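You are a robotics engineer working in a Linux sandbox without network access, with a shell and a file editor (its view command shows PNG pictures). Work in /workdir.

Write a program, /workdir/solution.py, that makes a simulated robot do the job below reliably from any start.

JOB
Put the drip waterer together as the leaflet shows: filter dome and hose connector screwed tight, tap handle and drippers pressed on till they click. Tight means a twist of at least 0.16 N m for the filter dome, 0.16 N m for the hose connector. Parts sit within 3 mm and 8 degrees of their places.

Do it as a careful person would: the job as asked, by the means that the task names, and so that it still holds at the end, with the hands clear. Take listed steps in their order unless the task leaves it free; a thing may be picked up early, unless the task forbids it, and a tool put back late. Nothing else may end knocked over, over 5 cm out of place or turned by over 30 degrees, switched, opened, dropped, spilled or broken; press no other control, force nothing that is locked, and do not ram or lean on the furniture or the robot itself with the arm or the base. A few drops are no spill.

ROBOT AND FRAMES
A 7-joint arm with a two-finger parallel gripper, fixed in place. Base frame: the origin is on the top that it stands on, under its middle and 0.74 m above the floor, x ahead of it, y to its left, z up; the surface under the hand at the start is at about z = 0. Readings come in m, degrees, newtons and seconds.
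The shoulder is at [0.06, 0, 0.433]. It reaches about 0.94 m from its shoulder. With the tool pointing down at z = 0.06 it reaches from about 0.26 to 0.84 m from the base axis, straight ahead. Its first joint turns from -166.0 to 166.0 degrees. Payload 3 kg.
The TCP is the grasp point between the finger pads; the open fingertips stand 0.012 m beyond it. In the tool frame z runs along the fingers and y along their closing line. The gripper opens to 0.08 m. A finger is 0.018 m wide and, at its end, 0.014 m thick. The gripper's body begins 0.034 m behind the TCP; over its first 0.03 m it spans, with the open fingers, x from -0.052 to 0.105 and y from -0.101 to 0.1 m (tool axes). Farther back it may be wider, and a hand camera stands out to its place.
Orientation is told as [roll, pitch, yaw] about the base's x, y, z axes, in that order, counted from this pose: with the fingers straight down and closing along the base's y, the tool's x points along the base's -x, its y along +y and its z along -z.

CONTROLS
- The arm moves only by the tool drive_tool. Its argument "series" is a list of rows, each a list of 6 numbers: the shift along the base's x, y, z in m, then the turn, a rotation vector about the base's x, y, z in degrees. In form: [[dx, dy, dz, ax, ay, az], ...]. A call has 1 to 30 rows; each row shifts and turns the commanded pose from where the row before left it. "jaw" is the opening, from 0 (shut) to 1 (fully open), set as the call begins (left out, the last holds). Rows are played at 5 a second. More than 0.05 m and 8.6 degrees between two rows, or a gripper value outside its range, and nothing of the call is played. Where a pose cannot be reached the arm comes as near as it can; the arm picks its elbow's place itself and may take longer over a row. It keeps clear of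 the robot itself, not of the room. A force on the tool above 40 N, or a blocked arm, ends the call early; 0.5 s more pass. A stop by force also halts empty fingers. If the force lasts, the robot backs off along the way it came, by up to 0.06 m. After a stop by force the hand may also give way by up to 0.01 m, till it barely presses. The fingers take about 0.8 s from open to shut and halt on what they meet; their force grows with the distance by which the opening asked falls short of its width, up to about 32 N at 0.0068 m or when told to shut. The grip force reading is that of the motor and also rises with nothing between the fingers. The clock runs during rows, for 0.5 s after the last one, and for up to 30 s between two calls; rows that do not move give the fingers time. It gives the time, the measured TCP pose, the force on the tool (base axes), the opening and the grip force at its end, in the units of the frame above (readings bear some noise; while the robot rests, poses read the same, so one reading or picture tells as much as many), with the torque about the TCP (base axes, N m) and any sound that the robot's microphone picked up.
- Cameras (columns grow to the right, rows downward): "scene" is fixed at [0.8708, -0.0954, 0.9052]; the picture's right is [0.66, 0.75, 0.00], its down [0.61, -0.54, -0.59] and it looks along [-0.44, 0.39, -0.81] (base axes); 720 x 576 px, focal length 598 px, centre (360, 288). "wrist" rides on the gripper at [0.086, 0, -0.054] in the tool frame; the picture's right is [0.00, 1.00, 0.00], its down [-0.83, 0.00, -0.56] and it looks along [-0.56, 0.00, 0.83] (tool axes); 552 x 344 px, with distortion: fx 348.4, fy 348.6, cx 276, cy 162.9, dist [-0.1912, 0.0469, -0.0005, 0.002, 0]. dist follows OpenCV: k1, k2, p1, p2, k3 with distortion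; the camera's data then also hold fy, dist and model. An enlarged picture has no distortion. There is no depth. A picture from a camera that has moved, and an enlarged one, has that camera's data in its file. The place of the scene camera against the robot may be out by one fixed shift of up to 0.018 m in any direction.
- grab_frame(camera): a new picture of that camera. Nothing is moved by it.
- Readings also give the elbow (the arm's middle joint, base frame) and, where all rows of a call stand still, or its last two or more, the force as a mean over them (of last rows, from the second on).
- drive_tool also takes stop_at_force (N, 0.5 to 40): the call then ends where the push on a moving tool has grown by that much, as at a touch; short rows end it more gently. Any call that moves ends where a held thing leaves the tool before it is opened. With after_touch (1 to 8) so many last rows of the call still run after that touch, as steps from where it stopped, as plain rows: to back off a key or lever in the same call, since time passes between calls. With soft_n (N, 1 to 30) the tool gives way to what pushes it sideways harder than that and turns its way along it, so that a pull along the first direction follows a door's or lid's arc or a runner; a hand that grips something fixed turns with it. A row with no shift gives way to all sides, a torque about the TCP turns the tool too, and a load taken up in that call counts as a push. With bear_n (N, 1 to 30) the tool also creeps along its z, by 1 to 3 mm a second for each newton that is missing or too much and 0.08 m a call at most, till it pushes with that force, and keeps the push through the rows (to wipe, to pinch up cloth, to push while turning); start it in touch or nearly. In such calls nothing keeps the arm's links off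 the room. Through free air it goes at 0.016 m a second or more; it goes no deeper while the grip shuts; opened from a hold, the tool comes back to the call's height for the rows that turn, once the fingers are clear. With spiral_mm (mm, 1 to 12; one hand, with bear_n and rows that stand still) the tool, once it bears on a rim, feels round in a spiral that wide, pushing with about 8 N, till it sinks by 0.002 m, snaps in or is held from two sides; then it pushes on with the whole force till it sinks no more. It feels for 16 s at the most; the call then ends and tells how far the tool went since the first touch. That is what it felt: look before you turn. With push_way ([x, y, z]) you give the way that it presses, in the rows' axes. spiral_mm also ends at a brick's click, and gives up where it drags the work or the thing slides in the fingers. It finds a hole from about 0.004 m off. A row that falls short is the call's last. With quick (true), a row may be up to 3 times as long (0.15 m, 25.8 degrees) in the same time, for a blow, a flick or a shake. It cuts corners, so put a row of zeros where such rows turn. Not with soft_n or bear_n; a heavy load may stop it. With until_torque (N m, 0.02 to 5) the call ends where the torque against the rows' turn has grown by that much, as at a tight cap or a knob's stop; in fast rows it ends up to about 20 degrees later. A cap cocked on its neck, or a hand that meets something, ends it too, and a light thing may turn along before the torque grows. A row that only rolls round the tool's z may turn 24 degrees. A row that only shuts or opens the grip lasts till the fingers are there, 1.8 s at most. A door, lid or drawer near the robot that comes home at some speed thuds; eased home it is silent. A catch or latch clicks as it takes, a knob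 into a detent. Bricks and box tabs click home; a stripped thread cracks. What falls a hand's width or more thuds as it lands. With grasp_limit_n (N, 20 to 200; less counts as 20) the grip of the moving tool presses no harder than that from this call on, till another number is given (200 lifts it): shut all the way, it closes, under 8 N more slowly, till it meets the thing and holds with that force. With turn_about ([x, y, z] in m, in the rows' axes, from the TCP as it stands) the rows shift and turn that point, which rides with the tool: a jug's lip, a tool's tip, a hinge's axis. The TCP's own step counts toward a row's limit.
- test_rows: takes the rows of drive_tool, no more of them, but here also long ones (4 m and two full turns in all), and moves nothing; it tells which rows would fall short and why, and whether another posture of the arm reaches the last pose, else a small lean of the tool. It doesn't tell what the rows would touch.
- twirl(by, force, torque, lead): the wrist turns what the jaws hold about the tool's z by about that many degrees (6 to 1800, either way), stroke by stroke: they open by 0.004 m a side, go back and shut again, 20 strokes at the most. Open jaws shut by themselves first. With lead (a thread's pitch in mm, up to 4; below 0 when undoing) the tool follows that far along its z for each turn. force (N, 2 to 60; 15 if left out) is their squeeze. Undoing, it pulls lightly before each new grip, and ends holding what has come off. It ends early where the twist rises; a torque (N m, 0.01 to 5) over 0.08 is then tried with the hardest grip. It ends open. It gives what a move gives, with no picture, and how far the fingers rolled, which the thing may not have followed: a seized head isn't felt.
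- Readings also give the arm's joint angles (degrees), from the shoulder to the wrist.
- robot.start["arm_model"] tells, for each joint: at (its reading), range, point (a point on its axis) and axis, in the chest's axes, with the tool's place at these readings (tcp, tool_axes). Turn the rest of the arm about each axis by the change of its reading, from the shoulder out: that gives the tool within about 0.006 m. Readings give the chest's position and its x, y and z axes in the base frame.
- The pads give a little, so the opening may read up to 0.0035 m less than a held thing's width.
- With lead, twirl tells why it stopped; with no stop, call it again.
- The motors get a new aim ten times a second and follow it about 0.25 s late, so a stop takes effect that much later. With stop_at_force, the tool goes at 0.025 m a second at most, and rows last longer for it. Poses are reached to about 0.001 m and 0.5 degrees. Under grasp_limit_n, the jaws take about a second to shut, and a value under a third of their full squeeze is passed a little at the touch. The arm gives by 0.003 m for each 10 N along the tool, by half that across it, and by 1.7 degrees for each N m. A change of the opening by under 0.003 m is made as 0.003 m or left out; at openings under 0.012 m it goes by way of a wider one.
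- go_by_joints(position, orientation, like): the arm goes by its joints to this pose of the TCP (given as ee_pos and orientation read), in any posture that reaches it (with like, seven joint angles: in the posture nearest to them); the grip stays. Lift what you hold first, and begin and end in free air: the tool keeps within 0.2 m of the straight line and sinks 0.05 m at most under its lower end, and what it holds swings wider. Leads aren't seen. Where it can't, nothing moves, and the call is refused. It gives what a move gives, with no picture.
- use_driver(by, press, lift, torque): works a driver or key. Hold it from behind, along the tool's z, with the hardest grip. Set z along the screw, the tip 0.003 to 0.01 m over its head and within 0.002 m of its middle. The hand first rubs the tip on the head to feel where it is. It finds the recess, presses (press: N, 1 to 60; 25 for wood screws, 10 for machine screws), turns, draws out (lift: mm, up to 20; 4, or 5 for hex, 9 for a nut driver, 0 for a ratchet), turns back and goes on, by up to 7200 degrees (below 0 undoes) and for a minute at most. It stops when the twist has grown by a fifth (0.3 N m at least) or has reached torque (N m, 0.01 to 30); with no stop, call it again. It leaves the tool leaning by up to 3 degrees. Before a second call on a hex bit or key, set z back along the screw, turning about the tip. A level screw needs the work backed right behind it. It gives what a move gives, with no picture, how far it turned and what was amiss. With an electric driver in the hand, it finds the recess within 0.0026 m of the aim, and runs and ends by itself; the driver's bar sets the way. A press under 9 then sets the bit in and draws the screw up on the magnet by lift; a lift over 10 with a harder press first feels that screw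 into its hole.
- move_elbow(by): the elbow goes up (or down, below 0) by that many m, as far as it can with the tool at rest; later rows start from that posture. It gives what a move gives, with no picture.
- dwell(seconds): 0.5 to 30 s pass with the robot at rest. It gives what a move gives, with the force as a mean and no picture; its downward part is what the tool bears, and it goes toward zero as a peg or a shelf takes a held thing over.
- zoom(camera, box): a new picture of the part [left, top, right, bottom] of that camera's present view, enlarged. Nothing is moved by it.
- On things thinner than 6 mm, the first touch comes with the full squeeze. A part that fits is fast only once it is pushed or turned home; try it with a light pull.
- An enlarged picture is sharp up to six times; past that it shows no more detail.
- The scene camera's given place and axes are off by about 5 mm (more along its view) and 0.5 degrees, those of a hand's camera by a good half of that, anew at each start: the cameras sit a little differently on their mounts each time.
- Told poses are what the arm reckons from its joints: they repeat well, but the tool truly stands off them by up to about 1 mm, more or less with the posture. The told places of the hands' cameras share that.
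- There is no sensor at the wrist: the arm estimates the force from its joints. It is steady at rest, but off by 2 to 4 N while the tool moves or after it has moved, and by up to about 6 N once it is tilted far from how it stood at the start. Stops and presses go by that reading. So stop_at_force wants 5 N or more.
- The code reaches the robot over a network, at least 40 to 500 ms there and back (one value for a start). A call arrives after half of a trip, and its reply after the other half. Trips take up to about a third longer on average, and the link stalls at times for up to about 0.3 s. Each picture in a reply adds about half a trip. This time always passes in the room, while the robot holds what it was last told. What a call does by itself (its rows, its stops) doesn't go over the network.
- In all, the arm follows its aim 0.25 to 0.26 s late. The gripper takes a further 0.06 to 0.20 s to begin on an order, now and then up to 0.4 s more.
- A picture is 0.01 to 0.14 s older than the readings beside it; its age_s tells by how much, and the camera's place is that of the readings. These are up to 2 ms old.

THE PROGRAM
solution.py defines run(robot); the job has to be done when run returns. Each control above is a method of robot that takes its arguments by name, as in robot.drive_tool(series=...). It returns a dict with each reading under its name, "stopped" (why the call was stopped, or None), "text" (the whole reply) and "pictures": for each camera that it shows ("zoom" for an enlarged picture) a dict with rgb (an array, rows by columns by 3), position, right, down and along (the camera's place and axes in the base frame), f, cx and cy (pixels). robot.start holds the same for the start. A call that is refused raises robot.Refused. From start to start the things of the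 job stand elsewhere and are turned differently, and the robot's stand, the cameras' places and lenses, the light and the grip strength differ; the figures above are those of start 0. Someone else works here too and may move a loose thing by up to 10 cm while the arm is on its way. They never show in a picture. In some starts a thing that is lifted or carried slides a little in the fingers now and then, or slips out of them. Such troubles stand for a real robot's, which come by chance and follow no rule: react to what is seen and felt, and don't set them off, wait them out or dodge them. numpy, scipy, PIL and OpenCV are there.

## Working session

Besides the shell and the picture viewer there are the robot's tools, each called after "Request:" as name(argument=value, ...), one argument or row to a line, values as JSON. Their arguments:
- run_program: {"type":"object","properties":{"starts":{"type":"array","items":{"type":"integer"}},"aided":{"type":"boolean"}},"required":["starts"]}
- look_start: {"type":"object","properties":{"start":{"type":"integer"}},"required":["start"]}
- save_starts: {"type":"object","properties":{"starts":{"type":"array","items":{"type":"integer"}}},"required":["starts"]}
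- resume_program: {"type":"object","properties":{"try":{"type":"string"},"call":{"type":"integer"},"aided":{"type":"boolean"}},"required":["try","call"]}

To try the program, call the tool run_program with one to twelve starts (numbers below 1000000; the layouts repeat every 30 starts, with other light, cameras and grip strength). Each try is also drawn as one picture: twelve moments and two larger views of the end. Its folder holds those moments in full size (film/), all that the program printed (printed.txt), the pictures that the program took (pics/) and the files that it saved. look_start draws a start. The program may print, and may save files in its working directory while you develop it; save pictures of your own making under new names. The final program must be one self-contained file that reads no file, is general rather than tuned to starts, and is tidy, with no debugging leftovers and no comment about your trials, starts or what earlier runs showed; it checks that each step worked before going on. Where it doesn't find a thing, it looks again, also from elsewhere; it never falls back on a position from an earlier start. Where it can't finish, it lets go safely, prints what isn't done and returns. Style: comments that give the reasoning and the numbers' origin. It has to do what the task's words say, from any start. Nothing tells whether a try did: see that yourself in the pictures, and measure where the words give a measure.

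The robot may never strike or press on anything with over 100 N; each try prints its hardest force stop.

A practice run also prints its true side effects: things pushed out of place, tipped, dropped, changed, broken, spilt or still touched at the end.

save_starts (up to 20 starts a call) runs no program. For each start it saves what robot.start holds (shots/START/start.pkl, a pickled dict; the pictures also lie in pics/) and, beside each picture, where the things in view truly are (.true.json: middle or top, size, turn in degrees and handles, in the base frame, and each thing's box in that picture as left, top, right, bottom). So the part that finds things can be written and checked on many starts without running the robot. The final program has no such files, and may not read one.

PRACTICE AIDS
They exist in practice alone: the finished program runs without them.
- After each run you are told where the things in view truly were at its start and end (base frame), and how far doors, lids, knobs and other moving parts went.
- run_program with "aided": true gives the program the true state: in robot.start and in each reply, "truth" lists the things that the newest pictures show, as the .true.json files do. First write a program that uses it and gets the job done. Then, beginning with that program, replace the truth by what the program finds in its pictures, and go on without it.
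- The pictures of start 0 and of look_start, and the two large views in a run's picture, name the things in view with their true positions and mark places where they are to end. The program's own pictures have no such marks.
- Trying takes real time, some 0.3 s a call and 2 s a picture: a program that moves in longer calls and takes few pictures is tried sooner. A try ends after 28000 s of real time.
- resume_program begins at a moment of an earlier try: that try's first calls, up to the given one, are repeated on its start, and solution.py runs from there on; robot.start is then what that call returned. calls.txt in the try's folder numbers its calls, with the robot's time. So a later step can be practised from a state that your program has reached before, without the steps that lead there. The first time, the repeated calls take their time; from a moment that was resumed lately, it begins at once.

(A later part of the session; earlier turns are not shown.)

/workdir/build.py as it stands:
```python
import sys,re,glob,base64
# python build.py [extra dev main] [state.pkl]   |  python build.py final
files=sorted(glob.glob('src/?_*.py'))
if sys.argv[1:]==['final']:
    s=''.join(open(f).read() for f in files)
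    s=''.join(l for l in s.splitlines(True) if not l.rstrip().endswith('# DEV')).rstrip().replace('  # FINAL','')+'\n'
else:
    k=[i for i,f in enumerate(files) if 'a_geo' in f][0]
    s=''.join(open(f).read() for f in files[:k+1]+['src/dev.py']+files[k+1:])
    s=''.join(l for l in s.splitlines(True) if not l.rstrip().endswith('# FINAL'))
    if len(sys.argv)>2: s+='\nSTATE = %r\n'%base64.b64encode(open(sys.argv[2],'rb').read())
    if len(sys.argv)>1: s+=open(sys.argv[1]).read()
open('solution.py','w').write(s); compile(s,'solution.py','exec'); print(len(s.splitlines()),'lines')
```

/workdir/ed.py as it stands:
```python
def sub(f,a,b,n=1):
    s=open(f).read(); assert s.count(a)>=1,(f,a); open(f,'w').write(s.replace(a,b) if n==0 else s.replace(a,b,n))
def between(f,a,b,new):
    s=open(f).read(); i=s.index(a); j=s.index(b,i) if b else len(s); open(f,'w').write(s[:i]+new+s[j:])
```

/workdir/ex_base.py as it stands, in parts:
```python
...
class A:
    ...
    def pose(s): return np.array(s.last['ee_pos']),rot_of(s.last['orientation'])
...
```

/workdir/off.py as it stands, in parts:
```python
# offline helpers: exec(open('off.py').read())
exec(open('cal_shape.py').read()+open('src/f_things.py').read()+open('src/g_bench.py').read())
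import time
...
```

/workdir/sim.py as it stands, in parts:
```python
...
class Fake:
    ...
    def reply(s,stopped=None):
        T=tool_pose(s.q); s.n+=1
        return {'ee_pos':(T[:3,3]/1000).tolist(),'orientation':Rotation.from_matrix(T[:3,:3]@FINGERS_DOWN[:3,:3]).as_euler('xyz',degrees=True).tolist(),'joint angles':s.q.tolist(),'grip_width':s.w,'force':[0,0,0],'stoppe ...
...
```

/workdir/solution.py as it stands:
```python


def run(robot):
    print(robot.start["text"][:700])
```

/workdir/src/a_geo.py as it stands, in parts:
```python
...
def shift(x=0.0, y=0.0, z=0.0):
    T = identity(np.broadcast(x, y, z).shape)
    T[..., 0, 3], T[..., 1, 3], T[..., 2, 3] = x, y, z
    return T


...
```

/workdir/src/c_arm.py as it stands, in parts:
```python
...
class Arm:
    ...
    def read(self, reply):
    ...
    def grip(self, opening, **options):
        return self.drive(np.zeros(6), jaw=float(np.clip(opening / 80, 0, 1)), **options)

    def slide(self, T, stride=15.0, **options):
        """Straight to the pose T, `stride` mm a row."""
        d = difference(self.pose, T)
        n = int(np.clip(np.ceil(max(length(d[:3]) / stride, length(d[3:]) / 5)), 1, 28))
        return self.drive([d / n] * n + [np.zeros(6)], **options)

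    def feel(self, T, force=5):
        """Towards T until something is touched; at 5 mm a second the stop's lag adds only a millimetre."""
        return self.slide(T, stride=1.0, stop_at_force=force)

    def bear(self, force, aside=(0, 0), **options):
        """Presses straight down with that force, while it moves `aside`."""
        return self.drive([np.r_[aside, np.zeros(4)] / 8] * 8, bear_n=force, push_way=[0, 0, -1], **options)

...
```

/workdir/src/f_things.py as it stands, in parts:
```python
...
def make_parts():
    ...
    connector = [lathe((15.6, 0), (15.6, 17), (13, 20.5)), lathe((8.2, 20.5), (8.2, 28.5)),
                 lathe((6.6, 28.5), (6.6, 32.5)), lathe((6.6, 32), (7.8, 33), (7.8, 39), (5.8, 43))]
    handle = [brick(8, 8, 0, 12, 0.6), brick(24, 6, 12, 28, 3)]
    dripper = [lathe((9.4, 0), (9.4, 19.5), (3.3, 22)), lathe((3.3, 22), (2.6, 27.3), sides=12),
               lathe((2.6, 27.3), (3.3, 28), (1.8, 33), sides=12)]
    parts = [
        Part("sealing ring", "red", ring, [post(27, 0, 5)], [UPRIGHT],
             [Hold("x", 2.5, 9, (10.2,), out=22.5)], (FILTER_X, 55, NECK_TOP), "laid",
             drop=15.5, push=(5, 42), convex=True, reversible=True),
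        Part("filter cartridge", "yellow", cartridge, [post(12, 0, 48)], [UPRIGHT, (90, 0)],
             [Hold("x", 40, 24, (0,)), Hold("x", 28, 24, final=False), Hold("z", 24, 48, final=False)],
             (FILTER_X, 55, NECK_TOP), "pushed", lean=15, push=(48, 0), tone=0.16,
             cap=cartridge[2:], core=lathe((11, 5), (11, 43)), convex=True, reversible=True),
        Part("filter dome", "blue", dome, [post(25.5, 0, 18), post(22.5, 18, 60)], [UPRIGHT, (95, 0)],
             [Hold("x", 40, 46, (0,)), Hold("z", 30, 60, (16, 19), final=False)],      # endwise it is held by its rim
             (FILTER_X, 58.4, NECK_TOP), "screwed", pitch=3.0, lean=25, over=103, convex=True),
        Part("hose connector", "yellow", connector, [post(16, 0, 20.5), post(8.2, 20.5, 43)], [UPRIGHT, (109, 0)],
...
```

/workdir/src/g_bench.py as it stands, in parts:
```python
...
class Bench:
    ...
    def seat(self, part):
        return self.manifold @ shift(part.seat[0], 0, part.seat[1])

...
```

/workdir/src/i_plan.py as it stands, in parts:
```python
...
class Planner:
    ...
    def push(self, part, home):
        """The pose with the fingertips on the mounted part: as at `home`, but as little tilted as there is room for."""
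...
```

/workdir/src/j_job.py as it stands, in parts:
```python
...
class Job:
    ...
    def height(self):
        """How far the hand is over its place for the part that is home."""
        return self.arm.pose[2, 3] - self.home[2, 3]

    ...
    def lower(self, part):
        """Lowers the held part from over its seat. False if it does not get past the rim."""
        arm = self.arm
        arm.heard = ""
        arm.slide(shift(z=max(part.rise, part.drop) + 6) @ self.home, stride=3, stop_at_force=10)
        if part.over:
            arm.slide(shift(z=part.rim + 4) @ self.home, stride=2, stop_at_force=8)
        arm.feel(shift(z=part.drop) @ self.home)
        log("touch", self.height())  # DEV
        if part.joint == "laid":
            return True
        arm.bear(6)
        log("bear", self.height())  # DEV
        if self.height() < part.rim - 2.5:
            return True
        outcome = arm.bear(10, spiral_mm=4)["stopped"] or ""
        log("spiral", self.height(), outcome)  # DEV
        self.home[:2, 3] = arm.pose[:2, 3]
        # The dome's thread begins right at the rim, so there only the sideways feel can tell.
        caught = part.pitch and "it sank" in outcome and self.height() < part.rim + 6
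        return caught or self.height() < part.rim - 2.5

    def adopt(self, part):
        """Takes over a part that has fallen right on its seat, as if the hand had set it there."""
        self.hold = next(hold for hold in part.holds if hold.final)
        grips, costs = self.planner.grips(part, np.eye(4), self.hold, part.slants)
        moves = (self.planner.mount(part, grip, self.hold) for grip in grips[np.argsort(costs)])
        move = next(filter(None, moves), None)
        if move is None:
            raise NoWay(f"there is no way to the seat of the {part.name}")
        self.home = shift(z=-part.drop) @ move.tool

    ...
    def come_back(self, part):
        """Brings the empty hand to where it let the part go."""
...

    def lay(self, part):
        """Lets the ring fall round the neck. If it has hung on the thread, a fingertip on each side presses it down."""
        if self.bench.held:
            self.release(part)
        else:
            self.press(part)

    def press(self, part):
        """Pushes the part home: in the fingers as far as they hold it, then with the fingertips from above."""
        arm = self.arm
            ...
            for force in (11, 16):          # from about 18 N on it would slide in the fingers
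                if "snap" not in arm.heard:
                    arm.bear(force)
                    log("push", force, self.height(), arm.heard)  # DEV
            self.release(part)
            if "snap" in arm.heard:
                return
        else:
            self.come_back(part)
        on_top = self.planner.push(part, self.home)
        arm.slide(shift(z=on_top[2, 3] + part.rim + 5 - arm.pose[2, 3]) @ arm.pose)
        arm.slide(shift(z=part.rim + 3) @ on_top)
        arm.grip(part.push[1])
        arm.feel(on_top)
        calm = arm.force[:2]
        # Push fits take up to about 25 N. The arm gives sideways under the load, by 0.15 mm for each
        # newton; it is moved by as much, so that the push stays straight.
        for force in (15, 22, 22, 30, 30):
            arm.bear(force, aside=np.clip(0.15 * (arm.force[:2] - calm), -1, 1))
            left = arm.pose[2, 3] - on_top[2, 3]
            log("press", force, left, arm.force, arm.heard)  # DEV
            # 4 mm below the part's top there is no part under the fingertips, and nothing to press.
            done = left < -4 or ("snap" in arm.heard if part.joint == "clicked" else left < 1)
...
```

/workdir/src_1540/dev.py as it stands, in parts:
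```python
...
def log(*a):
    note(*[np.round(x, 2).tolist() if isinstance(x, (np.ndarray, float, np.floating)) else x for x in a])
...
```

```bash
cd /workdir && cp -r src src_v2 && cat > /tmp/e1.py <<'EOF'
exec(open('ed.py').read())
f='src/j_job.py'
between(f,'''        if self.height() < part.rim - 2.5:
            return True
        outcome''','''    def adopt(''','''        if part.joint == "screwed":         # it rests on the start of its thread, some three turns from home
            return self.height() < 3 * part.pitch + 2.5
        if self.height() > part.rim - 2.5:
            arm.bear(10, spiral_mm=4)
            log("spiral", self.height(), arm.reply["stopped"])  # DEV
            self.home[:2, 3] = arm.pose[:2, 3]
        return self.height() < part.rim - 2.5

''')
sub(f,'''    def lay(self, part):''','''    def poise(self, part):
        """Brings the fingertips over the top of the part on its seat. Returns their pose on it once it is home."""
        arm, on_top = self.arm, self.planner.push(part, self.home)
        arm.slide(shift(z=on_top[2, 3] + part.rim + 5 - arm.pose[2, 3]) @ arm.pose)
        arm.slide(shift(z=part.rim + 3) @ on_top)
        arm.grip(part.push[1])
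        return on_top

    def lay(self, part):''')
sub(f,'''        else:
            self.press(part)

''','''        else:
            self.come_back(part)
            self.arm.feel(shift(z=-7) @ self.poise(part), 20)       # under 20 N the arm gives by 6 mm
            log("ring pressed", self.arm.pose[2, 3], self.arm.force, self.arm.reply["stopped"])  # DEV

''')
sub(f,'''        on_top = self.planner.push(part, self.home)
        arm.slide(shift(z=on_top[2, 3] + part.rim + 5 - arm.pose[2, 3]) @ arm.pose)
        arm.slide(shift(z=part.rim + 3) @ on_top)
        arm.grip(part.push[1])
        arm.feel(on_top)
''','''        on_top = self.poise(part)
        arm.feel(on_top)
''')
sub('src/f_things.py','push=(5, 42)','push=(5, 44)')
EOF
python /tmp/e1.py && diff src_v2/j_job.py src/j_job.py; python build.py final; cat t25.py; cat t26.py; grep -h -B12 -A8 "TROUBLE the sealing ring does not sit" runs/035*/log.txt | grep -v "^ *$" | cut -c1-170 | head -60
```

```text
184,191c184,190
<         if self.height() < part.rim - 2.5:
<             return True
<         outcome = arm.bear(10, spiral_mm=4)["stopped"] or ""
<         log("spiral", self.height(), outcome)  # DEV
<         self.home[:2, 3] = arm.pose[:2, 3]
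<         # The dome's thread begins right at the rim, so there only the sideways feel can tell.
<         caught = part.pitch and "it sank" in outcome and self.height() < part.rim + 6
<         return caught or self.height() < part.rim - 2.5
---
>         if part.joint == "screwed":         # it rests on the start of its thread, some three turns from home
>             return self.height() < 3 * part.pitch + 2.5
>         if self.height() > part.rim - 2.5:
>             arm.bear(10, spiral_mm=4)
>             log("spiral", self.height(), arm.reply["stopped"])  # DEV
>             self.home[:2, 3] = arm.pose[:2, 3]
>         return self.height() < part.rim - 2.5
227a227,234
>     def poise(self, part):
>         """Brings the fingertips over the top of the part on its seat. Returns their pose on it once it is home."""
>         arm, on_top = self.arm, self.planner.push(part, self.home)
>         arm.slide(shift(z=on_top[2, 3] + part.rim + 5 - arm.pose[2, 3]) @ arm.pose)
>         arm.slide(shift(z=part.rim + 3) @ on_top)
>         arm.grip(part.push[1])
>         return on_top
> 
233c240,242
<             self.press(part)
---
>             self.come_back(part)
>             self.arm.feel(shift(z=-7) @ self.poise(part), 20)       # under 20 N the arm gives by 6 mm
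>             log("ring pressed", self.arm.pose[2, 3], self.arm.force, self.arm.reply["stopped"])  # DEV
248,251c257
<         on_top = self.planner.push(part, self.home)
<         arm.slide(shift(z=on_top[2, 3] + part.rim + 5 - arm.pose[2, 3]) @ arm.pose)
<         arm.slide(shift(z=part.rim + 3) @ on_top)
<         arm.grip(part.push[1])
---
>         on_top = self.poise(part)
2014 lines
import glob,re,collections
R=collections.defaultdict(list)
for f in sorted(glob.glob('runs/02[6-9]_start*/log.txt')+glob.glob('runs/03*_start*/log.txt')):
    name=None;L=open(f).read().splitlines()
    for i,l in enumerate(L):
        m=re.match(r'in hand (.*?) [\d.]+ \[',l)
        if m: name=m.group(1).split()[-1]
        if l.startswith('bear '):
            h=float(l.split()[1]); sp=[x for x in L[i+1:i+4] if x.startswith('spiral')]
            R[name].append((h,f[5:-8],sp[0][7:60] if sp else None))
for n,v in R.items():
    print(n,len(v),sorted(round(h,1) for h,_,_ in v) if n!='dripper' else collections.Counter(round(h) for h,_,_ in v))
    for h,f,s in v:
        if s: print('     ',h,f,re.sub(r'stopped in row \d+: ','',s)[:34])
exec(open('ld.py').read())
job=load('037_start22','done1',[20,21,0,150,0,10,-10]); B=job.bench; M=B.manifold
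for k,y in((1,372.5),(5,375)):
  p=B.parts[k]; o=[]
  for x in (-550,-450,-380,-330,-290,-250,250,290,330,380,450):
    c=at(M,x,y,0); p.pose=p.resting(p.rests[1],heading(M[:2,0])+90,c[0],c[1],0.)
    m=job.planner.take(p,p.pose); o.append(f'{x}:'+(f'{m.hold.axis}{m.cost:.0f}' if m else '-')+f'(r{length(c[:2]-SHOULDER[:2]):.0f})')
  print(p.name,*o)
   . 97.7 go_by dq 1.1  [317.0, -141.8, 97.2] [0.0, 0.2, 14.9] F [0.5, 1.3, -3.5] T [-0.11, 0.19, -0.08] w 7.8 23.2  
   . 98.8 dwell  {'seconds': 0.5} [317.1, -141.6, 97.1] [0.0, 0.2, 15.0] F [0.5, 1.3, -3.6] T [-0.12, 0.19, -0.06] w 7.8 23.2  
in hand sealing ring 0.99 [-0.62, -0.23, 0.45, -0.06, 0.0, 0.0]
seat [-0.07, 0.37, 0.18] 0.84 89
STATE hover0 clock 98.8
   . 100.5 drive [-0.7, 0.0, -7.9, -0.1, -0.1, -0.0] {'stop_at_force': 10} [316.2, -142.2, 89.4] [0.0, 0.2, 15.0] F [0.1, 1.0, -2.4] T [-0.05, 0.13, -0.05] w 7.8 23.1  
   . 102.7 drive [0.2, 0.6, -6.2, -0.1, -0.1, -0.0] {'stop_at_force': 5} [315.9, -140.5, 83.3] [-0.4, -0.1, 15.0] F [0.7, 2.2, -2.3] T [-0.12, 0.15, -0.08] w 7.8 23.0  
touch 15.59
   . 103.7 drive [0.0, 0.0, 0.0, 0.0, 0.0, 0.0] {'jaw': 0.2} [315.9, -140.6, 83.2] [-0.4, -0.1, 15.0] F [0.6, 2.1, -2.1] T [-0.11, 0.15, -0.08] w 15.8 0.0  
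   . 105.1 drive [0.0, 0.0, 40.0, 0.0, 0.0, 0.0]  [315.9, -140.9, 122.6] [-0.4, -0.1, 15.0] F [0.4, 2.0, -2.3] T [-0.07, 0.09, -0.05] w 15.8 0.0  
   . 106.2 dwell  {'seconds': 0.5} [315.8, -141.0, 122.5] [-0.4, 0.0, 15.0] F [0.4, 2.1, -2.4] T [-0.09, 0.1, -0.07] w 15.8 0.0  
seated? sealing ring [0.43, -0.36, 5.07, 1.27, -11.11, -1.38] 1.0 141
TROUBLE the sealing ring does not sit right
   . 107.3 drive [0.0, 0.0, 0.0, 0.0, 0.0, 0.0] {'stop_at_force': 25} [315.8, -141.0, 122.5] [-0.4, 0.0, 15.0] F [0.4, 2.0, -2.5] T [-0.06, 0.1, -0.06] w 15.8 0.1  
   . 108.4 dwell  {'seconds': 0.5} [315.8, -141.1, 122.5] [-0.4, 0.0, 15.0] F [0.3, 2.0, -2.5] T [-0.07, 0.08, -0.05] w 15.8 0.1  
seated? sealing ring [0.43, -0.36, 5.07, 1.32, -11.1, -1.64] 1.0 141
   . 110.0 drive [0.0, 0.0, -31.6, 0.0, 0.0, 0.0]  [316.0, -141.4, 91.6] [-0.4, -0.1, 15.0] F [-0.5, 2.2, -2.1] T [-0.19, -0.03, -0.07] w 15.8 0.0  
   . 111.2 drive [-4.8, 20.6, -2.7, 0.2, 0.3, -0.0]  [311.3, -120.1, 88.5] [-0.1, 0.2, 15.0] F [1.8, 0.8, -0.1] T [0.04, 0.17, -0.05] w 15.8 0.0  
   . 112.3 drive [0.0, 0.0, 0.0, 0.0, 0.0, 0.0] {'jaw': 0.525} [311.3, -120.1, 88.5] [-0.1, 0.1, 15.0] F [2.0, 0.9, -0.2] T [0.02, 0.18, -0.04] w 41.8 0.0  
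   . 116.5 drive [-0.1, -0.7, -16.6, -0.1, 0.0, -0.0] {'stop_at_force': 5} [311.5, -120.8, 72.1] [-0.1, 0.1, 15.0] F [1.8, 0.5, 0.2] T [0.03, 0.28, -0.09] w 41.8 0.0  
   . 118.7 drive [0.0, 0.0, 0.0, 0.0, 0.0, 0.0] {'bear_n': 15, 'push_way': [0, 0, -1]} [311.5, -120.5, 71.2] [0.0, 0.0, 15.1] F [1.7, 2.0, 18.0] T [0.13, 0.3, -0.08] w 41
--
   . 93.0 go_by dq 0.4  [315.5, -342.0, 98.6] [0.0, -0.1, 14.8] F [-0.4, 1.0, 1.1] T [-0.21, 0.05, -0.01] w 7.8 22.1  
   . 94.2 dwell  {'seconds': 0.5} [315.8, -341.7, 98.7] [-0.1, -0.1, 15.0] F [-0.3, 1.0, 0.9] T [-0.2, 0.05, -0.02] w 7.8 22.5  
in hand sealing ring 1.0 [0.06, 0.79, -0.06, 0.03, 0.03, -0.0]
seat [0.03, 0.08, -0.09] 0.85 95
STATE hover0 clock 94.2
   . 96.7 drive [0.2, -0.6, -8.8, 0.2, 0.0, 0.0] {'stop_at_force': 10} [315.8, -341.6, 89.6] [-0.1, -0.1, 15.0] F [0.1, 1.2, 0.1] T [-0.33, 0.12, -0.07] w 7.8 22.2  
   . 98.8 drive [0.2, -0.7, -5.7, 0.2, 0.0, 0.0] {'stop_at_force': 5} [315.8, -342.7, 84.0] [0.3, 0.2, 15.0] F [-0.5, 0.3, 0.2] T [-0.14, 0.2, 0.14] w 7.8 22.7  
touch 15.62
   . 99.9 drive [0.0, 0.0, 0.0, 0.0, 0.0, 0.0] {'jaw': 0.2} [315.7, -342.8, 84.0] [0.6, -0.2, 15.0] F [-0.4, 0.6, 0.6] T [-0.15, 0.12, 0.09] w 15.8 0.0  
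   . 101.5 drive [0.0, 0.0, 39.9, 0.0, 0.0, 0.0]  [316.2, -342.6, 123.6] [0.6, -0.2, 15.0] F [0.5, 1.9, 0.7] T [-0.37, -0.02, -0.05] w 15.8 0.0  
   . 102.7 dwell  {'seconds': 0.5} [316.1, -342.6, 123.4] [0.6, -0.2, 15.0] F [0.5, 1.8, 0.7] T [-0.35, -0.03, -0.05] w 15.8 0.2  
seated? sealing ring [-0.0, -0.11, 4.83, 6.46, 8.36, 0.95] 1.0 155
TROUBLE the sealing ring does not sit right
   . 104.1 drive [0.0, 0.0, 0.0, 0.0, 0.0, 0.0] {'stop_at_force': 25} [316.1, -342.6, 123.5] [0.6, -0.2, 15.0] F [0.5, 1.8, 0.6] T [-0.36, -0.03, -0.05] w 15.8 0.1  
   . 105.3 dwell  {'seconds': 0.5} [316.1, -342.6, 123.5] [0.6, -0.2, 15.0] F [0.4, 1.8, 0.8] T [-0.35, -0.03, -0.04] w 15.8 0.1  
seated? sealing ring [-0.02, -0.12, 4.82, 6.5, 8.34, 1.09] 1.0 155
   . 107.2 drive [0.0, 0.0, -32.6, 0.0, 0.0, 0.0]  [315.8, -342.5, 90.9] [0.6, -0.2, 14.9] F [-0.1, 2.2, 0.7] T [-0.11, 0.25, 0.18] w 15.8 0.0  
   . 108.5 drive [-5.4, 22.6, -2.0, -0.5, -0.0, 0.1]  [310.1, -320.3, 88.7] [-0.1, -0.1, 15.0] F [-0.1, 0.4, -0.1] T [-0.09, 0.11, 0.06] w 15.8 0.0  
   . 109.6 drive [0.0, 0.0, 0.0, 0.0, 0.0, 0.0] {'jaw': 0.525} [310.1, -320.3, 88.6] [-0.1, -0.1, 15.0] F [-0.1, 0.6, -0.1] T [-0.1, 0.1, 0.07] w 41.9 0.0  
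   . 114.0 drive [0.3, 0.4, -16.7, 0.2, 0.0, 0.0] {'stop_at_force': 5} [310.0, -320.4, 72.3] [-0.1, -0.1, 15.0] F [0.6, 0.2, 0.9] T [0.0, -0.05, 0.12] w 41.9 0.0  
   . 116.3 drive [0.0, 0.0, 0.0, 0.0, 0.0, 0.0] {'bear_n': 15, 'push_way': [0, 0, -1]} [310.3, -320.5, 71.4] [-0.1, 0.0, 15.0] F [-1.8, 3.8, 15.1] T [-0.05, 0.04, 0.09] w
--
   . 91.2 go_by dq 3.9  [365.4, -81.1, 98.1] [0.0, 0.0, -60.0] F [2.2, -0.4, 0.1] T [-0.11, 0.27, 0.01] w 7.9 23.0  
   . 92.5 dwell  {'seconds': 0.5} [365.7, -81.0, 98.1] [0.0, 0.0, -59.8] F [2.3, -0.1, 0.0] T [-0.14, 0.27, 0.01] w 7.9 22.4  
in hand sealing ring 0.97 [0.61, -0.64, -0.29, 0.01, -0.0, -0.0]
seat [-0.08, 0.24, 0.06] 0.96 100
STATE hover0 clock 92.5
   . 94.2 drive [0.8, 0.2, -8.7, 0.0, 0.0, -0.0] {'stop_at_force': 10} [366.0, -80.3, 89.3] [0.0, 0.0, -59.8] F [1.5, -0.7, 0.3] T [-0.02, 0.25, 0.03] w 7.9 22.6  
   . 96.2 drive [0.5, -0.5, -5.9, 0.0, 0.0, -0.0] {'stop_at_force': 5} [366.8, -80.4, 83.3] [0.0, 0.0, -59.8] F [1.6, 0.1, 0.5] T [-0.06, 0.26, 0.13] w 7.9 23.1  
touch 15.38
   . 97.2 drive [0.0, 0.0, 0.0, 0.0, 0.0, 0.0] {'jaw': 0.2} [366.8, -80.4, 83.3] [0.0, 0.0, -59.8] F [1.6, 0.2, 0.5] T [-0.07, 0.26, 0.14] w 15.8 0.0  
   . 98.6 drive [0.0, 0.0, 40.1, 0.0, 0.0, 0.0]  [366.9, -81.2, 123.5] [0.0, 0.0, -59.9] F [1.5, 1.1, -1.5] T [-0.29, 0.25, -0.04] w 15.8 0.2  
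   . 99.7 dwell  {'seconds': 0.5} [366.9, -81.2, 123.6] [0.0, 0.0, -59.8] F [1.5, 1.1, -1.4] T [-0.29, 0.25, -0.04] w 15.8 0.1  
seated? sealing ring [-0.02, -0.16, 6.27, 0.93, -13.17, -3.26] 0.99 154
TROUBLE the sealing ring does not sit right
   . 100.9 drive [0.0, 0.0, 0.0, 0.0, 0.0, 0.0] {'stop_at_force': 25} [366.9, -81.2, 123.6] [0.0, 0.0, -59.8] F [1.5, 1.1, -1.4] T [-0.29, 0.25, -0.04] w 15.8 0.1  
   . 101.9 dwell  {'seconds': 0.5} [366.9, -81.2, 123.6] [0.0, 0.0, -59.8] F [1.4, 1.0, -1.5] T [-0.28, 0.25, -0.04] w 15.8 0.1  
seated? sealing ring [-0.03, -0.17, 6.29, 0.85, -13.18, -2.88] 0.99 154
```

```bash
cd /workdir && python build.py && OMP_NUM_THREADS=1 timeout 500 python sim.py 0 3 2>&1 | tail -8
```

```text
2103 lines
0 ring:M0 cart:M0 dome:M0 conn:r18s49M0 hand:s57M0 red:s49M10 bla:s29M0 gre:r34s36M0 whi:r28s49M0 31s
1 ring:M0 cart:M0 dome:M0 conn:s49M0 hand:s28M9 red:s49M9 bla:s49M9 gre:r8s53M9 whi:s49M9 31s
2 ring:M0 cart:M0 dome:M0 conn:s32M0 hand:s57M0 red:s29M9 bla:s29M0 gre:s16M0 whi:s49M0 17s
```

Request:
run_program(
  starts=[200,202,198,199,141,144],
)

```text
start 200: the program ran to its end; ended at 1350 s after 862 calls; force stops 0; side effects: none; picture: runs/046_start200/film.png
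truly, at the start (base frame, m): sealing ring middle [0.09, 0.37, 0.021], turned 0.0 degrees; filter cartridge middle [0.098, 0.439, 0.032], turned 102.0 degrees; filter dome middle [0.019, 0.342, 0.038], turned -76.0 degrees; hose connector middle [0.323, 0.062, 0.013], turned -68.0 degrees; tap handle middle [0.49, 0.199, 0.016], turned 2.0 degrees; red dripper middle [0.666, 0.401, 0.018], turned -73.0 degrees; black dripper middle [0.724, 0.276, 0.018], turned 113.0 degrees; green dripper middle [0.728, 0.361, 0.018], turned 159.0 degrees; white dripper middle [0.664, 0.297, 0.018], turned 134.0 degrees; drip manifold middle [0.34, 0.31, 0.039], turned 0.0 degrees; waterer leaflet middle [0.34, 0.585, 0.134], turned 0.0 degrees; watering board middle [0.34, 0.315, 0.009], turned 0.0 degrees
truly, at the end (base frame, m): sealing ring middle [0.32, 0.311, 0.056], turned -91.0 degrees; filter dome middle [0.32, 0.311, 0.088], turned 96.0 degrees; hose connector middle [0.195, 0.31, 0.072], turned 50.0 degrees; tap handle middle [0.252, 0.311, 0.07], turned 180.0 degrees; red dripper middle [0.386, 0.311, 0.067], turned 75.0 degrees; black dripper middle [0.421, 0.311, 0.067], turned -22.0 degrees; green dripper middle [0.456, 0.311, 0.067], turned -111.0 degrees; white dripper middle [0.491, 0.311, 0.067], turned -109.0 degrees; drip manifold middle [0.34, 0.311, 0.039], turned 0.0 degrees; watering board middle [0.34, 0.316, 0.009], turned 0.0 degrees
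things have moved round the black dripper; trying again
The drip waterer is put together.

start 202: the program ran to its end; ended at 1315 s after 1042 calls; force stops 0; side effects: none; picture: runs/046_start202/film.png
truly, at the start (base frame, m): sealing ring middle [0.255, 0.269, 0.021], turned -45.0 degrees; filter cartridge middle [0.104, 0.323, 0.032], turned -165.0 degrees; filter dome middle [0.17, 0.284, 0.038], turned -49.0 degrees; hose connector middle [0.416, -0.163, 0.021], turned 157.0 degrees; tap handle middle [0.3, -0.107, 0.011], turned -27.0 degrees; red dripper middle [0.611, -0.223, 0.018], turned -101.0 degrees; black dripper middle [0.496, 0.158, 0.018], turned -148.0 degrees; green dripper middle [0.667, -0.099, 0.018], turned 132.0 degrees; white dripper middle [0.7, -0.162, 0.018], turned -144.0 degrees; waterer leaflet middle [0.584, 0.244, 0.134], turned -45.0 degrees; drip manifold middle [0.389, 0.049, 0.039], turned -45.0 degrees; watering board middle [0.392, 0.053, 0.009], turned -45.0 degrees
truly, at the end (base frame, m): sealing ring middle [0.375, 0.062, 0.056], turned -119.0 degrees; filter dome middle [0.375, 0.063, 0.088], turned 123.0 degrees; hose connector middle [0.287, 0.151, 0.072], turned 53.0 degrees; tap handle middle [0.327, 0.111, 0.07], turned 135.0 degrees; red dripper middle [0.422, 0.016, 0.067], turned -30.0 degrees; black dripper middle [0.447, -0.009, 0.067], turned -12.0 degrees; green dripper middle [0.471, -0.034, 0.067], turned 40.0 degrees; white dripper middle [0.496, -0.058, 0.067], turned -60.0 degrees; drip manifold middle [0.389, 0.049, 0.039], turned -45.0 degrees; watering board middle [0.393, 0.052, 0.009], turned -45.0 degrees; waterer leaflet middle [0.584, 0.244, 0.134],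 turned -45.0 degrees
things have moved round the green dripper; trying again
The drip waterer is put together.

start 198: the program ran to its end; ended at 1429 s after 1055 calls; force stops 0; side effects: none; picture: runs/046_start198/film.png
truly, at the start (base frame, m): sealing ring middle [0.37, 0.61, 0.021], turned -90.0 degrees; filter cartridge middle [0.269, 0.61, 0.032], turned 83.0 degrees; filter dome middle [0.365, 0.705, 0.038], turned 77.0 degrees; hose connector middle [0.144, 0.234, 0.016], turned -2.0 degrees; tap handle middle [0.22, 0.317, 0.016], turned 176.0 degrees; red dripper middle [0.253, 0.038, 0.018], turned 105.0 degrees; black dripper middle [0.363, 0.024, 0.018], turned 87.0 degrees; green dripper middle [0.44, 0.066, 0.018], turned -104.0 degrees; white dripper middle [0.452, 0.146, 0.018], turned -94.0 degrees; waterer leaflet middle [0.585, 0.36, 0.134], turned -90.0 degrees
truly, at the end (base frame, m): sealing ring middle [0.31, 0.382, 0.056], turned -15.0 degrees; filter dome middle [0.31, 0.382, 0.088], turned 84.0 degrees; hose connector middle [0.31, 0.507, 0.072], turned 52.0 degrees; tap handle middle [0.31, 0.45, 0.07], turned 90.0 degrees; red dripper middle [0.31, 0.316, 0.067], turned 177.0 degrees; black dripper middle [0.31, 0.281, 0.067], turned -12.0 degrees; green dripper middle [0.31, 0.246, 0.067], turned 101.0 degrees; white dripper middle [0.31, 0.211, 0.067], turned -96.0 degrees; drip manifold middle [0.31, 0.362, 0.039], turned -90.0 degrees; watering board middle [0.315, 0.361, 0.009], turned -90.0 degrees; waterer leaflet middle [0.585, 0.36, 0.134], turned -90.0 degrees
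things have moved round the green dripper; trying again
The drip waterer is put together.

start 199: the program ran to its end; ended at 1391 s after 987 calls; force stops 0; side effects: none; picture: runs/046_start199/film.png
truly, at the start (base frame, m): sealing ring middle [0.19, 0.37, 0.021], turned 0.0 degrees; filter cartridge middle [0.102, 0.414, 0.032], turned -31.0 degrees; filter dome middle [0.086, 0.334, 0.038], turned -96.0 degrees; hose connector middle [0.542, 0.199, 0.021], turned 42.0 degrees; tap handle middle [0.404, 0.177, 0.016], turned -54.0 degrees; red dripper middle [0.682, 0.391, 0.018], turned -166.0 degrees; black dripper middle [0.751, 0.411, 0.018], turned -144.0 degrees; green dripper middle [0.744, 0.255, 0.018], turned 96.0 degrees; white dripper middle [0.679, 0.261, 0.018], turned -172.0 degrees
truly, at the end (base frame, m): sealing ring middle [0.421, 0.31, 0.056], turned 74.0 degrees; filter dome middle [0.421, 0.311, 0.088], turned 91.0 degrees; hose connector middle [0.296, 0.311, 0.072], turned 11.0 degrees; tap handle middle [0.353, 0.311, 0.07], turned -180.0 degrees; red dripper middle [0.487, 0.311, 0.067], turned -47.0 degrees; black dripper middle [0.522, 0.311, 0.067], turned -47.0 degrees; green dripper middle [0.557, 0.311, 0.067], turned 43.0 degrees; white dripper middle [0.592, 0.311, 0.067], turned -28.0 degrees; drip manifold middle [0.441, 0.311, 0.039], turned 0.0 degrees; watering board middle [0.441, 0.315, 0.009], turned 0.0 degrees; waterer leaflet middle [0.44, 0.585, 0.134], turned 0.0 degrees
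things have moved round the tap handle; trying again
The drip waterer is put together.

start 141: the program ran to its end; ended at 624 s after 342 calls; force stops 0; side effects: none; picture: runs/046_start141/film.png
truly, at the start (base frame, m): sealing ring middle [0.37, 0.61, 0.021], turned -90.0 degrees; filter cartridge middle [0.315, 0.63, 0.032], turned 162.0 degrees; filter dome middle [0.288, 0.775, 0.035], turned -180.0 degrees; hose connector middle [0.143, 0.606, 0.016], turned 11.0 degrees; tap handle middle [0.16, 0.481, 0.016], turned -118.0 degrees; red dripper middle [0.46, 0.167, 0.018], turned -151.0 degrees; black dripper middle [0.4, 0.103, 0.018], turned 169.0 degrees; green dripper middle [0.31, -0.025, 0.018], turned 156.0 degrees; white dripper middle [0.368, 0.05, 0.018], turned 157.0 degrees; drip manifold middle [0.31, 0.36, 0.039], turned -90.0 degrees; waterer leaflet middle [0.585, 0.36, 0.134], turned -90.0 degrees; watering board middle [0.315, 0.36, 0.009], turned -90.0 degrees
truly, at the end (base frame, m): sealing ring middle [0.31, 0.381, 0.057], turned -13.0 degrees; filter cartridge middle [0.31, 0.381, 0.078], turned 102.0 degrees; filter dome middle [0.265, 0.809, 0.03], turned -147.0 degrees; hose connector middle [0.143, 0.606, 0.016], turned 43.0 degrees; tap handle middle [0.16, 0.481, 0.016], turned -118.0 degrees; red dripper middle [0.456, 0.169, 0.018], turned 151.0 degrees; black dripper middle [0.399, 0.106, 0.018], turned 111.0 degrees; green dripper middle [0.31, -0.021, 0.018], turned 91.0 degrees; white dripper middle [0.368, 0.053, 0.018], turned 94.0 degrees; drip manifold middle [0.31, 0.36, 0.039], turned -90.0 degrees; watering board middle [0.315, 0.36, 0.009], turned -90.0 degrees; waterer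 leaflet middle [0.585, 0.36, 0.134], turned -90.0 degrees
the arm was stopped on its way: the held thing left the tool; the commanded pose is now the measured one; trying again
the filter dome was missed; trying again
the filter dome can't be reached; trying again
the filter dome can't be reached; trying again
the filter dome can't be reached; trying again
the filter dome can't be reached; trying again
the filter dome can't be reached; trying again
the filter dome can't be reached; trying again
the filter dome can't be reached; trying again
the filter dome can't be reached; trying again
the filter dome can't be reached; trying again
the filter dome can't be reached; trying again
the filter dome can't be reached; trying again
the filter dome can't be reached; trying again
the filter dome can't be reached; trying again
the filter dome can't be reached; trying again
Stopped: the filter dome could not be fitted. Not fitted: filter dome, hose connector, tap handle, red dripper, black dripper, green dripper, white dripper

start 144: the program ran to its end; ended at 1577 s after 926 calls; force stops 0; side effects: none; picture: runs/046_start144/film.png
truly, at the start (base frame, m): sealing ring middle [0.09, 0.37, 0.021], turned 0.0 degrees; filter cartridge middle [0.105, 0.275, 0.032], turned 0.0 degrees; filter dome middle [-0.009, 0.323, 0.038], turned -98.0 degrees; hose connector middle [0.447, 0.19, 0.021], turned 49.0 degrees; tap handle middle [0.301, 0.172, 0.016], turned 118.0 degrees; red dripper middle [0.496, 0.455, 0.018], turned 149.0 degrees; black dripper middle [0.636, 0.44, 0.018], turned -137.0 degrees; green dripper middle [0.568, 0.461, 0.018], turned 63.0 degrees; white dripper middle [0.646, 0.293, 0.018], turned -45.0 degrees; waterer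 leaflet middle [0.34, 0.585, 0.134], turned 0.0 degrees; drip manifold middle [0.34, 0.31, 0.039], turned 0.0 degrees; watering board middle [0.34, 0.315, 0.009], turned 0.0 degrees
truly, at the end (base frame, m): sealing ring middle [0.322, 0.311, 0.056], turned -90.0 degrees; filter dome middle [0.322, 0.311, 0.088], turned 180.0 degrees; hose connector middle [0.197, 0.311, 0.072], turned -46.0 degrees; tap handle middle [0.254, 0.311, 0.07], turned 0.0 degrees; red dripper middle [0.388, 0.311, 0.067], turned -27.0 degrees; black dripper middle [0.423, 0.311, 0.067], turned -62.0 degrees; green dripper middle [0.458, 0.311, 0.067], turned -141.0 degrees; white dripper middle [0.493, 0.311, 0.067], turned 169.0 degrees; drip manifold middle [0.342, 0.311, 0.039], turned 0.0 degrees; watering board middle [0.341, 0.315, 0.009], turned 0.0 degrees; waterer leaflet middle [0.34, 0.585, 0.134], turned 0.0 degrees
The drip waterer is put together.
```

```bash
cd /workdir; grep -n "STATE done2" runs/046_start141/log.txt; awk '/STATE done2/{f=1} f' runs/046_start141/log.txt | cut -c1-200 | head -90
```

```text
127:STATE done2 clock 148.9
STATE done2 clock 148.9
   . 150.9 go_by dq 1.6  [356.3, 533.3, 135.2] [0.3, 0.7, 159.1] F [-0.3, -0.6, 0.5] T [0.06, -0.15, 0.06] w 0.0 20.7  
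   . 152.6 go_by dq 1.1  [349.6, 663.4, 144.8] [-0.4, 0.9, 123.5] F [-0.5, 0.7, 0.1] T [0.01, -0.23, 0.09] w 0.0 20.8  
   . 154.3 go_by dq 1.4  [290.5, 754.9, 162.6] [-0.1, 0.4, 90.0] F [-0.2, -0.7, -0.3] T [0.08, -0.08, -0.01] w 0.0 21.4  
   . 155.2 go_by dq 1.2  [291.0, 755.5, 132.8] [-0.1, 0.4, 90.1] F [-0.3, 0.5, 0.8] T [-0.05, -0.08, 0.06] w 0.0 21.1  
   . 156.8 drive [0.0, 0.0, 0.0, 0.0, 0.0, 0.0] {'jaw': 1.0} [291.0, 755.0, 132.5] [-0.1, 0.4, 90.1] F [-0.5, 0.0, 0.4] T [-0.03, -0.09, 0.04] w 80.0 0.1  
   . 159.4 go_by dq 1.2  [273.2, 765.0, 132.5] [0.0, 0.2, 29.8] F [-0.2, 0.1, 0.3] T [-0.03, 0.02, 0.04] w 80.0 0.1  
   . 160.2 drive [0.0, 0.0, 0.0, 0.0, 0.0, 0.0] {'jaw': 1.0} [273.3, 765.0, 132.5] [0.0, 0.2, 29.9] F [-0.2, 0.1, 0.4] T [-0.03, 0.01, 0.05] w 80.0 0.1  
   guess filter dome 0.91 [0.8, 0.71] [288.66, 775.57, 33.63] 12.21
   guess filter dome 0.82 [0.17, 0.5] [287.6, 773.7, 29.55] 93.5
   guess filter dome 0.82 [0.39, 0.16] [288.17, 776.03, 26.94] 97.22
   guess filter dome 0.77 [0.3, 0.07] [288.17, 784.89, 23.37] 80.05
   guess filter dome 0.77 [0.14, 0.28] [296.42, 782.18, 23.33] 83.67
located filter dome [288.66, 775.57, 33.63] tilt 12.21 heading 93.69
take filter dome x (0, 0) 15.84 0.55
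   . 163.0 drive [0.0, 0.0, 0.0, 0.0, 0.0, 0.0] {'jaw': 0.75} [273.4, 765.0, 132.5] [0.0, 0.2, 29.9] F [-0.2, 0.2, 0.3] T [-0.04, 0.03, 0.03] w 60.0 0.0  
   . 165.3 go_by dq 1.5  [287.7, 766.8, 81.8] [-1.1, -15.8, 90.2] F [0.2, 0.2, 0.3] T [-0.18, 0.02, 0.05] w 60.0 0.1  
   . 166.4 dwell  {'seconds': 0.5} [287.7, 766.7, 81.7] [-1.0, -15.8, 90.1] F [0.1, 0.2, 0.3] T [-0.18, 0.01, 0.05] w 60.0 0.0  
recheck [0.75, 0.81, 0.59] [-0.62, 0.49, 0.74, -0.5, 0.79, -0.17]
   . 168.3 drive [0.7, 9.7, -29.9, -0.5, 0.9, -0.2]  [288.9, 776.4, 51.9] [0.0, -15.2, 89.8] F [0.3, 0.0, 1.1] T [-0.03, 0.06, 0.09] w 60.0 0.0  
   . 171.0 drive [-0.4, 2.1, -7.8, 0.1, -0.0, -0.1] {'stop_at_force': 7} [288.9, 778.0, 43.8] [0.0, -15.2, 89.8] F [0.4, -0.3, 1.2] T [-0.11, 0.03, 0.15] w 60.0 0.1  
pick error [0.56, -0.44, 0.13, -0.08, 0.12, -0.1]
   . 172.6 drive [0.0, 0.0, 0.0, 0.0, 0.0, 0.0] {'jaw': 0.0, 'grasp_limit_n': 200} [288.8, 778.1, 43.9] [0.0, -15.2, 89.8] F [0.3, -0.4, 1.2] T [-0.11, 0.02, 0.12] w 46.0 26.6  
   . 173.8 drive [0.0, 0.0, 20.0, 0.0, 0.0, 0.0]  [288.7, 778.0, 63.4] [0.0, -15.2, 89.8] F [0.0, 1.0, -0.9] T [-0.21, 0.0, -0.17] w 46.0 27.1  
   . 174.9 dwell  {'seconds': 0.5} [288.7, 778.0, 63.3] [0.0, -15.2, 89.8] F [0.0, 1.1, -1.0] T [-0.21, 0.01, -0.19] w 46.0 26.5  
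in hand filter dome 0.94 [-0.27, 0.01, -1.14, -0.0, 0.0, 0.0]
   . 176.8 go_by dq 3.3  [280.1, 756.9, 73.1] [-1.8, -10.0, 111.9] F [0.4, 0.0, 0.2] T [-0.02, 0.01, 0.07] w 0.0 16.9 the held thing left the tool; the commanded pose is now the measured one 
TROUBLE the arm was stopped on its way: the held thing left the tool; the commanded pose is now the measured one
   . 178.2 drive [0.0, 0.0, 0.0, 0.0, 0.0, 0.0] {'jaw': 0.6625} [280.0, 757.1, 73.3] [-1.8, -10.0, 111.9] F [0.3, -0.1, -0.2] T [-0.04, 0.03, 0.08] w 53.1 0.1  
   . 179.2 drive [0.0, 0.0, 0.0, 0.0, 0.0, 0.0] {'stop_at_force': 25} [280.0, 757.1, 73.3] [-1.8, -10.0, 111.9] F [0.3, -0.1, -0.1] T [-0.04, 0.03, 0.07] w 53.1 0.0  
   . 182.1 go_by dq 0.5  [212.1, 714.6, 286.0] [-0.2, 10.4, 29.9] F [0.0, 0.8, 0.1] T [-0.06, -0.04, 0.04] w 53.1 0.1  
   . 183.1 drive [0.0, 0.0, 0.0, 0.0, 0.0, 0.0] {'jaw': 1.0} [212.2, 714.7, 286.1] [-0.2, 10.4, 30.0] F [0.2, 0.8, 0.1] T [-0.07, -0.04, 0.04] w 80.0 0.0  
   moved: filter dome [281.24, 754.69, 64.98] [269.93, 810.42, 24.44] 0.76
   . 185.7 go_by dq 3.3  [237.4, 754.0, 232.5] [3.0, -0.7, 99.1] F [-0.4, 0.2, 0.4] T [-0.06, -0.12, 0.01] w 80.0 0.0  
   . 188.1 go_by dq 4.6  [255.6, 784.3, 179.6] [-6.7, 1.4, 169.4] F [-0.8, -0.2, -0.5] T [0.12, -0.1, 0.16] w 80.0 0.0  
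   . 190.5 go_by dq 0.9  [267.1, 806.6, 129.1] [0.0, 14.1, -120.2] F [-0.1, 0.1, 0.3] T [-0.13, 0.04, 0.14] w 80.0 0.0  
   . 191.3 drive [0.0, 0.0, 0.0, 0.0, 0.0, 0.0] {'jaw': 1.0} [267.2, 806.7, 129.5] [0.0, 14.1, -120.1] F [0.0, 0.2, 0.3] T [-0.17, 0.11, 0.11] w 80.0 0.0  
   . 193.9 go_by dq 1.8  [285.2, 783.3, 135.1] [-10.4, 0.9, 179.8] F [-0.2, -0.5, -0.4] T [-0.05, -0.04, -0.04] w 80.0 0.1  
   . 195.9 go_by dq 2.4  [300.4, 756.7, 141.9] [0.1, -10.7, 119.9] F [-0.6, 1.2, -0.9] T [-0.22, 0.01, -0.01] w 80.0 0.2  
   . 196.8 drive [0.0, 0.0, 0.0, 0.0, 0.0, 0.0] {'jaw': 1.0} [300.2, 757.0, 142.2] [0.0, -10.7, 120.0] F [-0.7, 1.3, -0.9] T [-0.24, 0.0, -0.02] w 80.0 0.1  
   guess filter dome 0.82 [0.7, 0.92] [268.31, 812.21, 24.81] 94.48
   guess filter dome 0.81 [0.06, 0.18] [274.24, 802.76, 29.99] 0.0
   guess filter dome 0.76 [0.2, 0.26] [271.53, 805.38, 23.47] 90.28
   guess filter dome 0.73 [0.16, 0.24] [272.14, 808.54, 29.81] 0.05
   guess filter dome 0.62 [0.09, 0.14] [270.37, 805.99, 24.04] 93.21
located filter dome [268.31, 812.21, 24.81] tilt 94.48 heading 116.57
take filter dome z (95, 0) 32.28 4.8
   . 199.2 drive [0.0, 0.0, 0.0, 0.0, 0.0, 0.0] {'jaw': 0.975} [300.2, 757.0, 142.2] [0.0, -10.7, 120.0] F [-0.7, 1.3, -0.8] T [-0.23, 0.0, -0.01] w 80.0 0.0  
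   . 201.5 go_by dq 0.9  [285.3, 772.0, 114.0] [-11.4, -11.7, 78.9] F [0.3, 0.5, -0.5] T [-0.09, -0.04, -0.09] w 80.0 0.0  
   . 203.7 go_by dq 0.8  [242.7, 796.5, 102.0] [-5.2, -31.7, 41.4] F [-1.4, -0.2, -1.3] T [0.11, -0.18, -0.12] w 80.0 0.0  
   . 204.7 go_by dq 0.6  [242.1, 796.9, 72.9] [-5.2, -32.0, 41.3] F [-0.7, -0.3, 0.9] T [-0.13, 0.0, 0.04] w 80.0 0.0  
   . 205.7 dwell  {'seconds': 0.5} [242.6, 796.8, 72.9] [-5.2, -32.0, 41.3] F [-0.9, 0.0, 0.6] T [-0.19, -0.01, 0.01] w 80.0 0.1  
recheck [0.72, 0.87, 0.61] [0.15, 0.17, -0.33, 0.17, 0.07, -0.22]
   . 207.7 drive [15.0, 8.9, -28.0, 0.1, 0.1, -0.2]  [257.3, 805.3, 44.1] [-5.2, -32.0, 41.3] F [0.5, -0.1, 0.8] T [-0.1, 0.08, 0.05] w 80.0 0.0  
   . 210.1 drive [4.0, 2.7, -6.0, 0.1, 0.1, -0.2] {'stop_at_force': 7} [261.8, 808.0, 37.8] [-5.2, -31.9, 40.8] F [0.6, 0.6, 0.3] T [-0.14, 0.09, -0.01] w 80.0 0.1  
pick error [-0.2, -0.28, 0.49, 0.25, 0.07, 0.19]
   . 211.7 drive [0.0, 0.0, 0.0, 0.0, 0.0, 0.0] {'jaw': 0.0, 'grasp_limit_n': 200} [261.8, 808.1, 37.9] [-5.2, -31.9, 40.8] F [0.7, 0.2, 0.3] T [-0.09, 0.11, -0.01] w 39.1 26.9  
   . 212.9 drive [0.0, 0.0, 0.0, 0.0, 0.0, 0.0] {'jaw': 0.975} [261.8, 808.1, 37.8] [-5.2, -31.9, 40.8] F [0.7, 0.5, 0.0] T [-0.09, 0.12, -0.01] w 78.0 0.1  
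TROUBLE the filter dome was missed
   . 215.7 drive [-13.7, -8.3, 25.4, 0.0, 0.0, 0.0] {'stop_at_force': 25} [247.4, 800.7, 63.0] [-5.2, -31.9, 40.8] F [-0.1, -0.4, -0.4] T [0.07, -0.01, -0.06] w 78.0 0.0  
   . 218.4 go_by dq 1.3  [256.9, 802.5, 89.1] [-24.9, -7.6, 106.5] F [-0.8, -0.3, -0.2] T [-0.09, -0.01, -0.12] w 78.0 0.1  
   . 221.0 go_by dq 0.2  [263.2, 805.4, 121.0] [-14.6, 12.7, 170.1] F [-0.8, 0.4, -0.6] T [-0.1, -0.06, 0.0] w 78.0 0.2  
   . 223.5 go_by dq 0.4  [265.7, 808.7, 159.0] [0.0, 14.3, -119.9] F [0.0, 1.0, -0.1] T [-0.16, 0.06, -0.08] w 78.0 0.1  
   . 224.7 go_by dq 0.8  [265.4, 808.7, 129.0] [0.0, 14.3, -120.0] F [-0.7, 0.6, -1.0] T [0.0, -0.12, 0.06] w 78.0 0.1  
   . 225.4 drive [0.0, 0.0, 0.0, 0.0, 0.0, 0.0] {'jaw': 1.0} [265.4, 808.7, 129.1] [0.0, 14.3, -120.0] F [-0.7, 0.5, -1.2] T [-0.04, -0.13, 0.05] w 78.0 0.0  
   . 228.0 go_by dq 1.3  [283.1, 786.1, 134.9] [-10.4, 1.1, -179.9] F [-0.3, -0.3, -1.4] T [-0.12, -0.01, -0.01] w 78.0 0.2  
   . 230.0 go_by dq 1.9  [299.8, 760.0, 142.5] [0.0, -10.7, 120.0] F [-0.4, 0.8, -0.7] T [-0.1, 0.01, 0.07] w 78.0 0.0  
   . 230.8 drive [0.0, 0.0, 0.0, 0.0, 0.0, 0.0] {'jaw': 1.0} [299.8, 760.1, 142.4] [-0.1, -10.7, 120.1] F [-0.3, 0.7, -0.6] T [-0.12, 0.0, 0.08] w 78.0 0.1  
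   guess filter dome 0.91 [0.08, 0.41] [260.58, 815.81, 29.46] 0.03
   guess filter dome 0.87 [0.25, 0.1] [261.96, 804.6, 29.87] 0.05
   guess filter dome 0.76 [0.08, 0.4] [261.47, 816.08, 24.79] 95.47
   guess filter dome 0.71 [0.08, 0.25] [252.3, 823.9, 24.53] 95.6
   guess filter dome 0.7 [0.24, 0.04] [260.53, 798.79, 24.52] 94.75
   guess filter dome 0.89 [0.96, 0.91] [265.38, 810.0, 28.99] 179.44
   guess filter dome 0.87 [0.48, 0.16] [265.2, 804.89, 34.65] 160.78
   guess filter dome 0.87 [0.44, 0.23] [264.6, 809.19, 38.51] 2.9
   guess filter dome 0.86 [0.97, 0.94] [265.31, 810.04, 28.91] 179.47
   guess filter dome 0.83 [0.74, 0.22] [262.66, 807.39, 31.99] 164.93
   free 0.0 1.39
located filter dome [265.31, 810.04, 28.91] tilt 179.47 heading 135.96
TROUBLE the filter dome can't be reached
   . 247.7 drive [0.0, 0.0, 0.0, 0.0, 0.0, 0.0] {'stop_at_force': 25} [299.8, 760.1, 142.4] [-0.1, -10.7, 120.1] F [-0.3, 0.8, -0.6] T [-0.12, 0.01, 0.07] w 78.0 0.1  
   . 249.7 go_by dq 0.7  [281.5, 783.7, 136.0] [-10.1, 1.1, -179.8] F [-0.3, -0.4, -0.1] T [0.01, -0.14, 0.08] w 78.0 0.1  
   . 251.8 go_by dq 0.5  [262.8, 806.3, 134.0] [0.1, 14.1, -120.0] F [1.2, 0.1, -0.9] T [-0.06, 0.08, -0.03] w 78.0 0.1  
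   . 252.5 drive [0.0, 0.0, 0.0, 0.0, 0.0, 0.0] {'jaw': 1.0} [262.8, 806.4, 134.1] [0.0, 14.1, -120.2] F [1.2, 0.1, -0.9] T [-0.04, 0.08, -0.03] w 78.0 0.0  
   . 255.1 go_by dq 0.8  [280.9, 783.2, 139.3] [-10.3, 1.0, 179.8] F [0.1, 0.9, -0.4] T [-0.25, 0.1, -0.08] w 78.0 0.1  
   . 257.1 go_by dq 3.2  [296.0, 758.1, 146.6] [-0.2, -10.8, 119.8] F [0.1, 0.5, 0.6] T [-0.2, 0.0, 0.16] w 78.0 0.1  
   . 257.8 drive [0.0, 0.0, 0.0, 0.0, 0.0, 0.0] {'jaw': 1.0} [296.1, 758.0, 146.4] [-0.2, -10.7, 120.0] F [0.1, 0.4, 0.6] T [-0.18, -0.01, 0.17] w 78.0 0.1  
   guess filter dome 0.9 [0.07, 0.39] [260.55, 815.62, 29.46] 0.05
   guess filter dome 0.87 [0.3, 0.08] [262.5, 805.29, 30.06] 0.02
```

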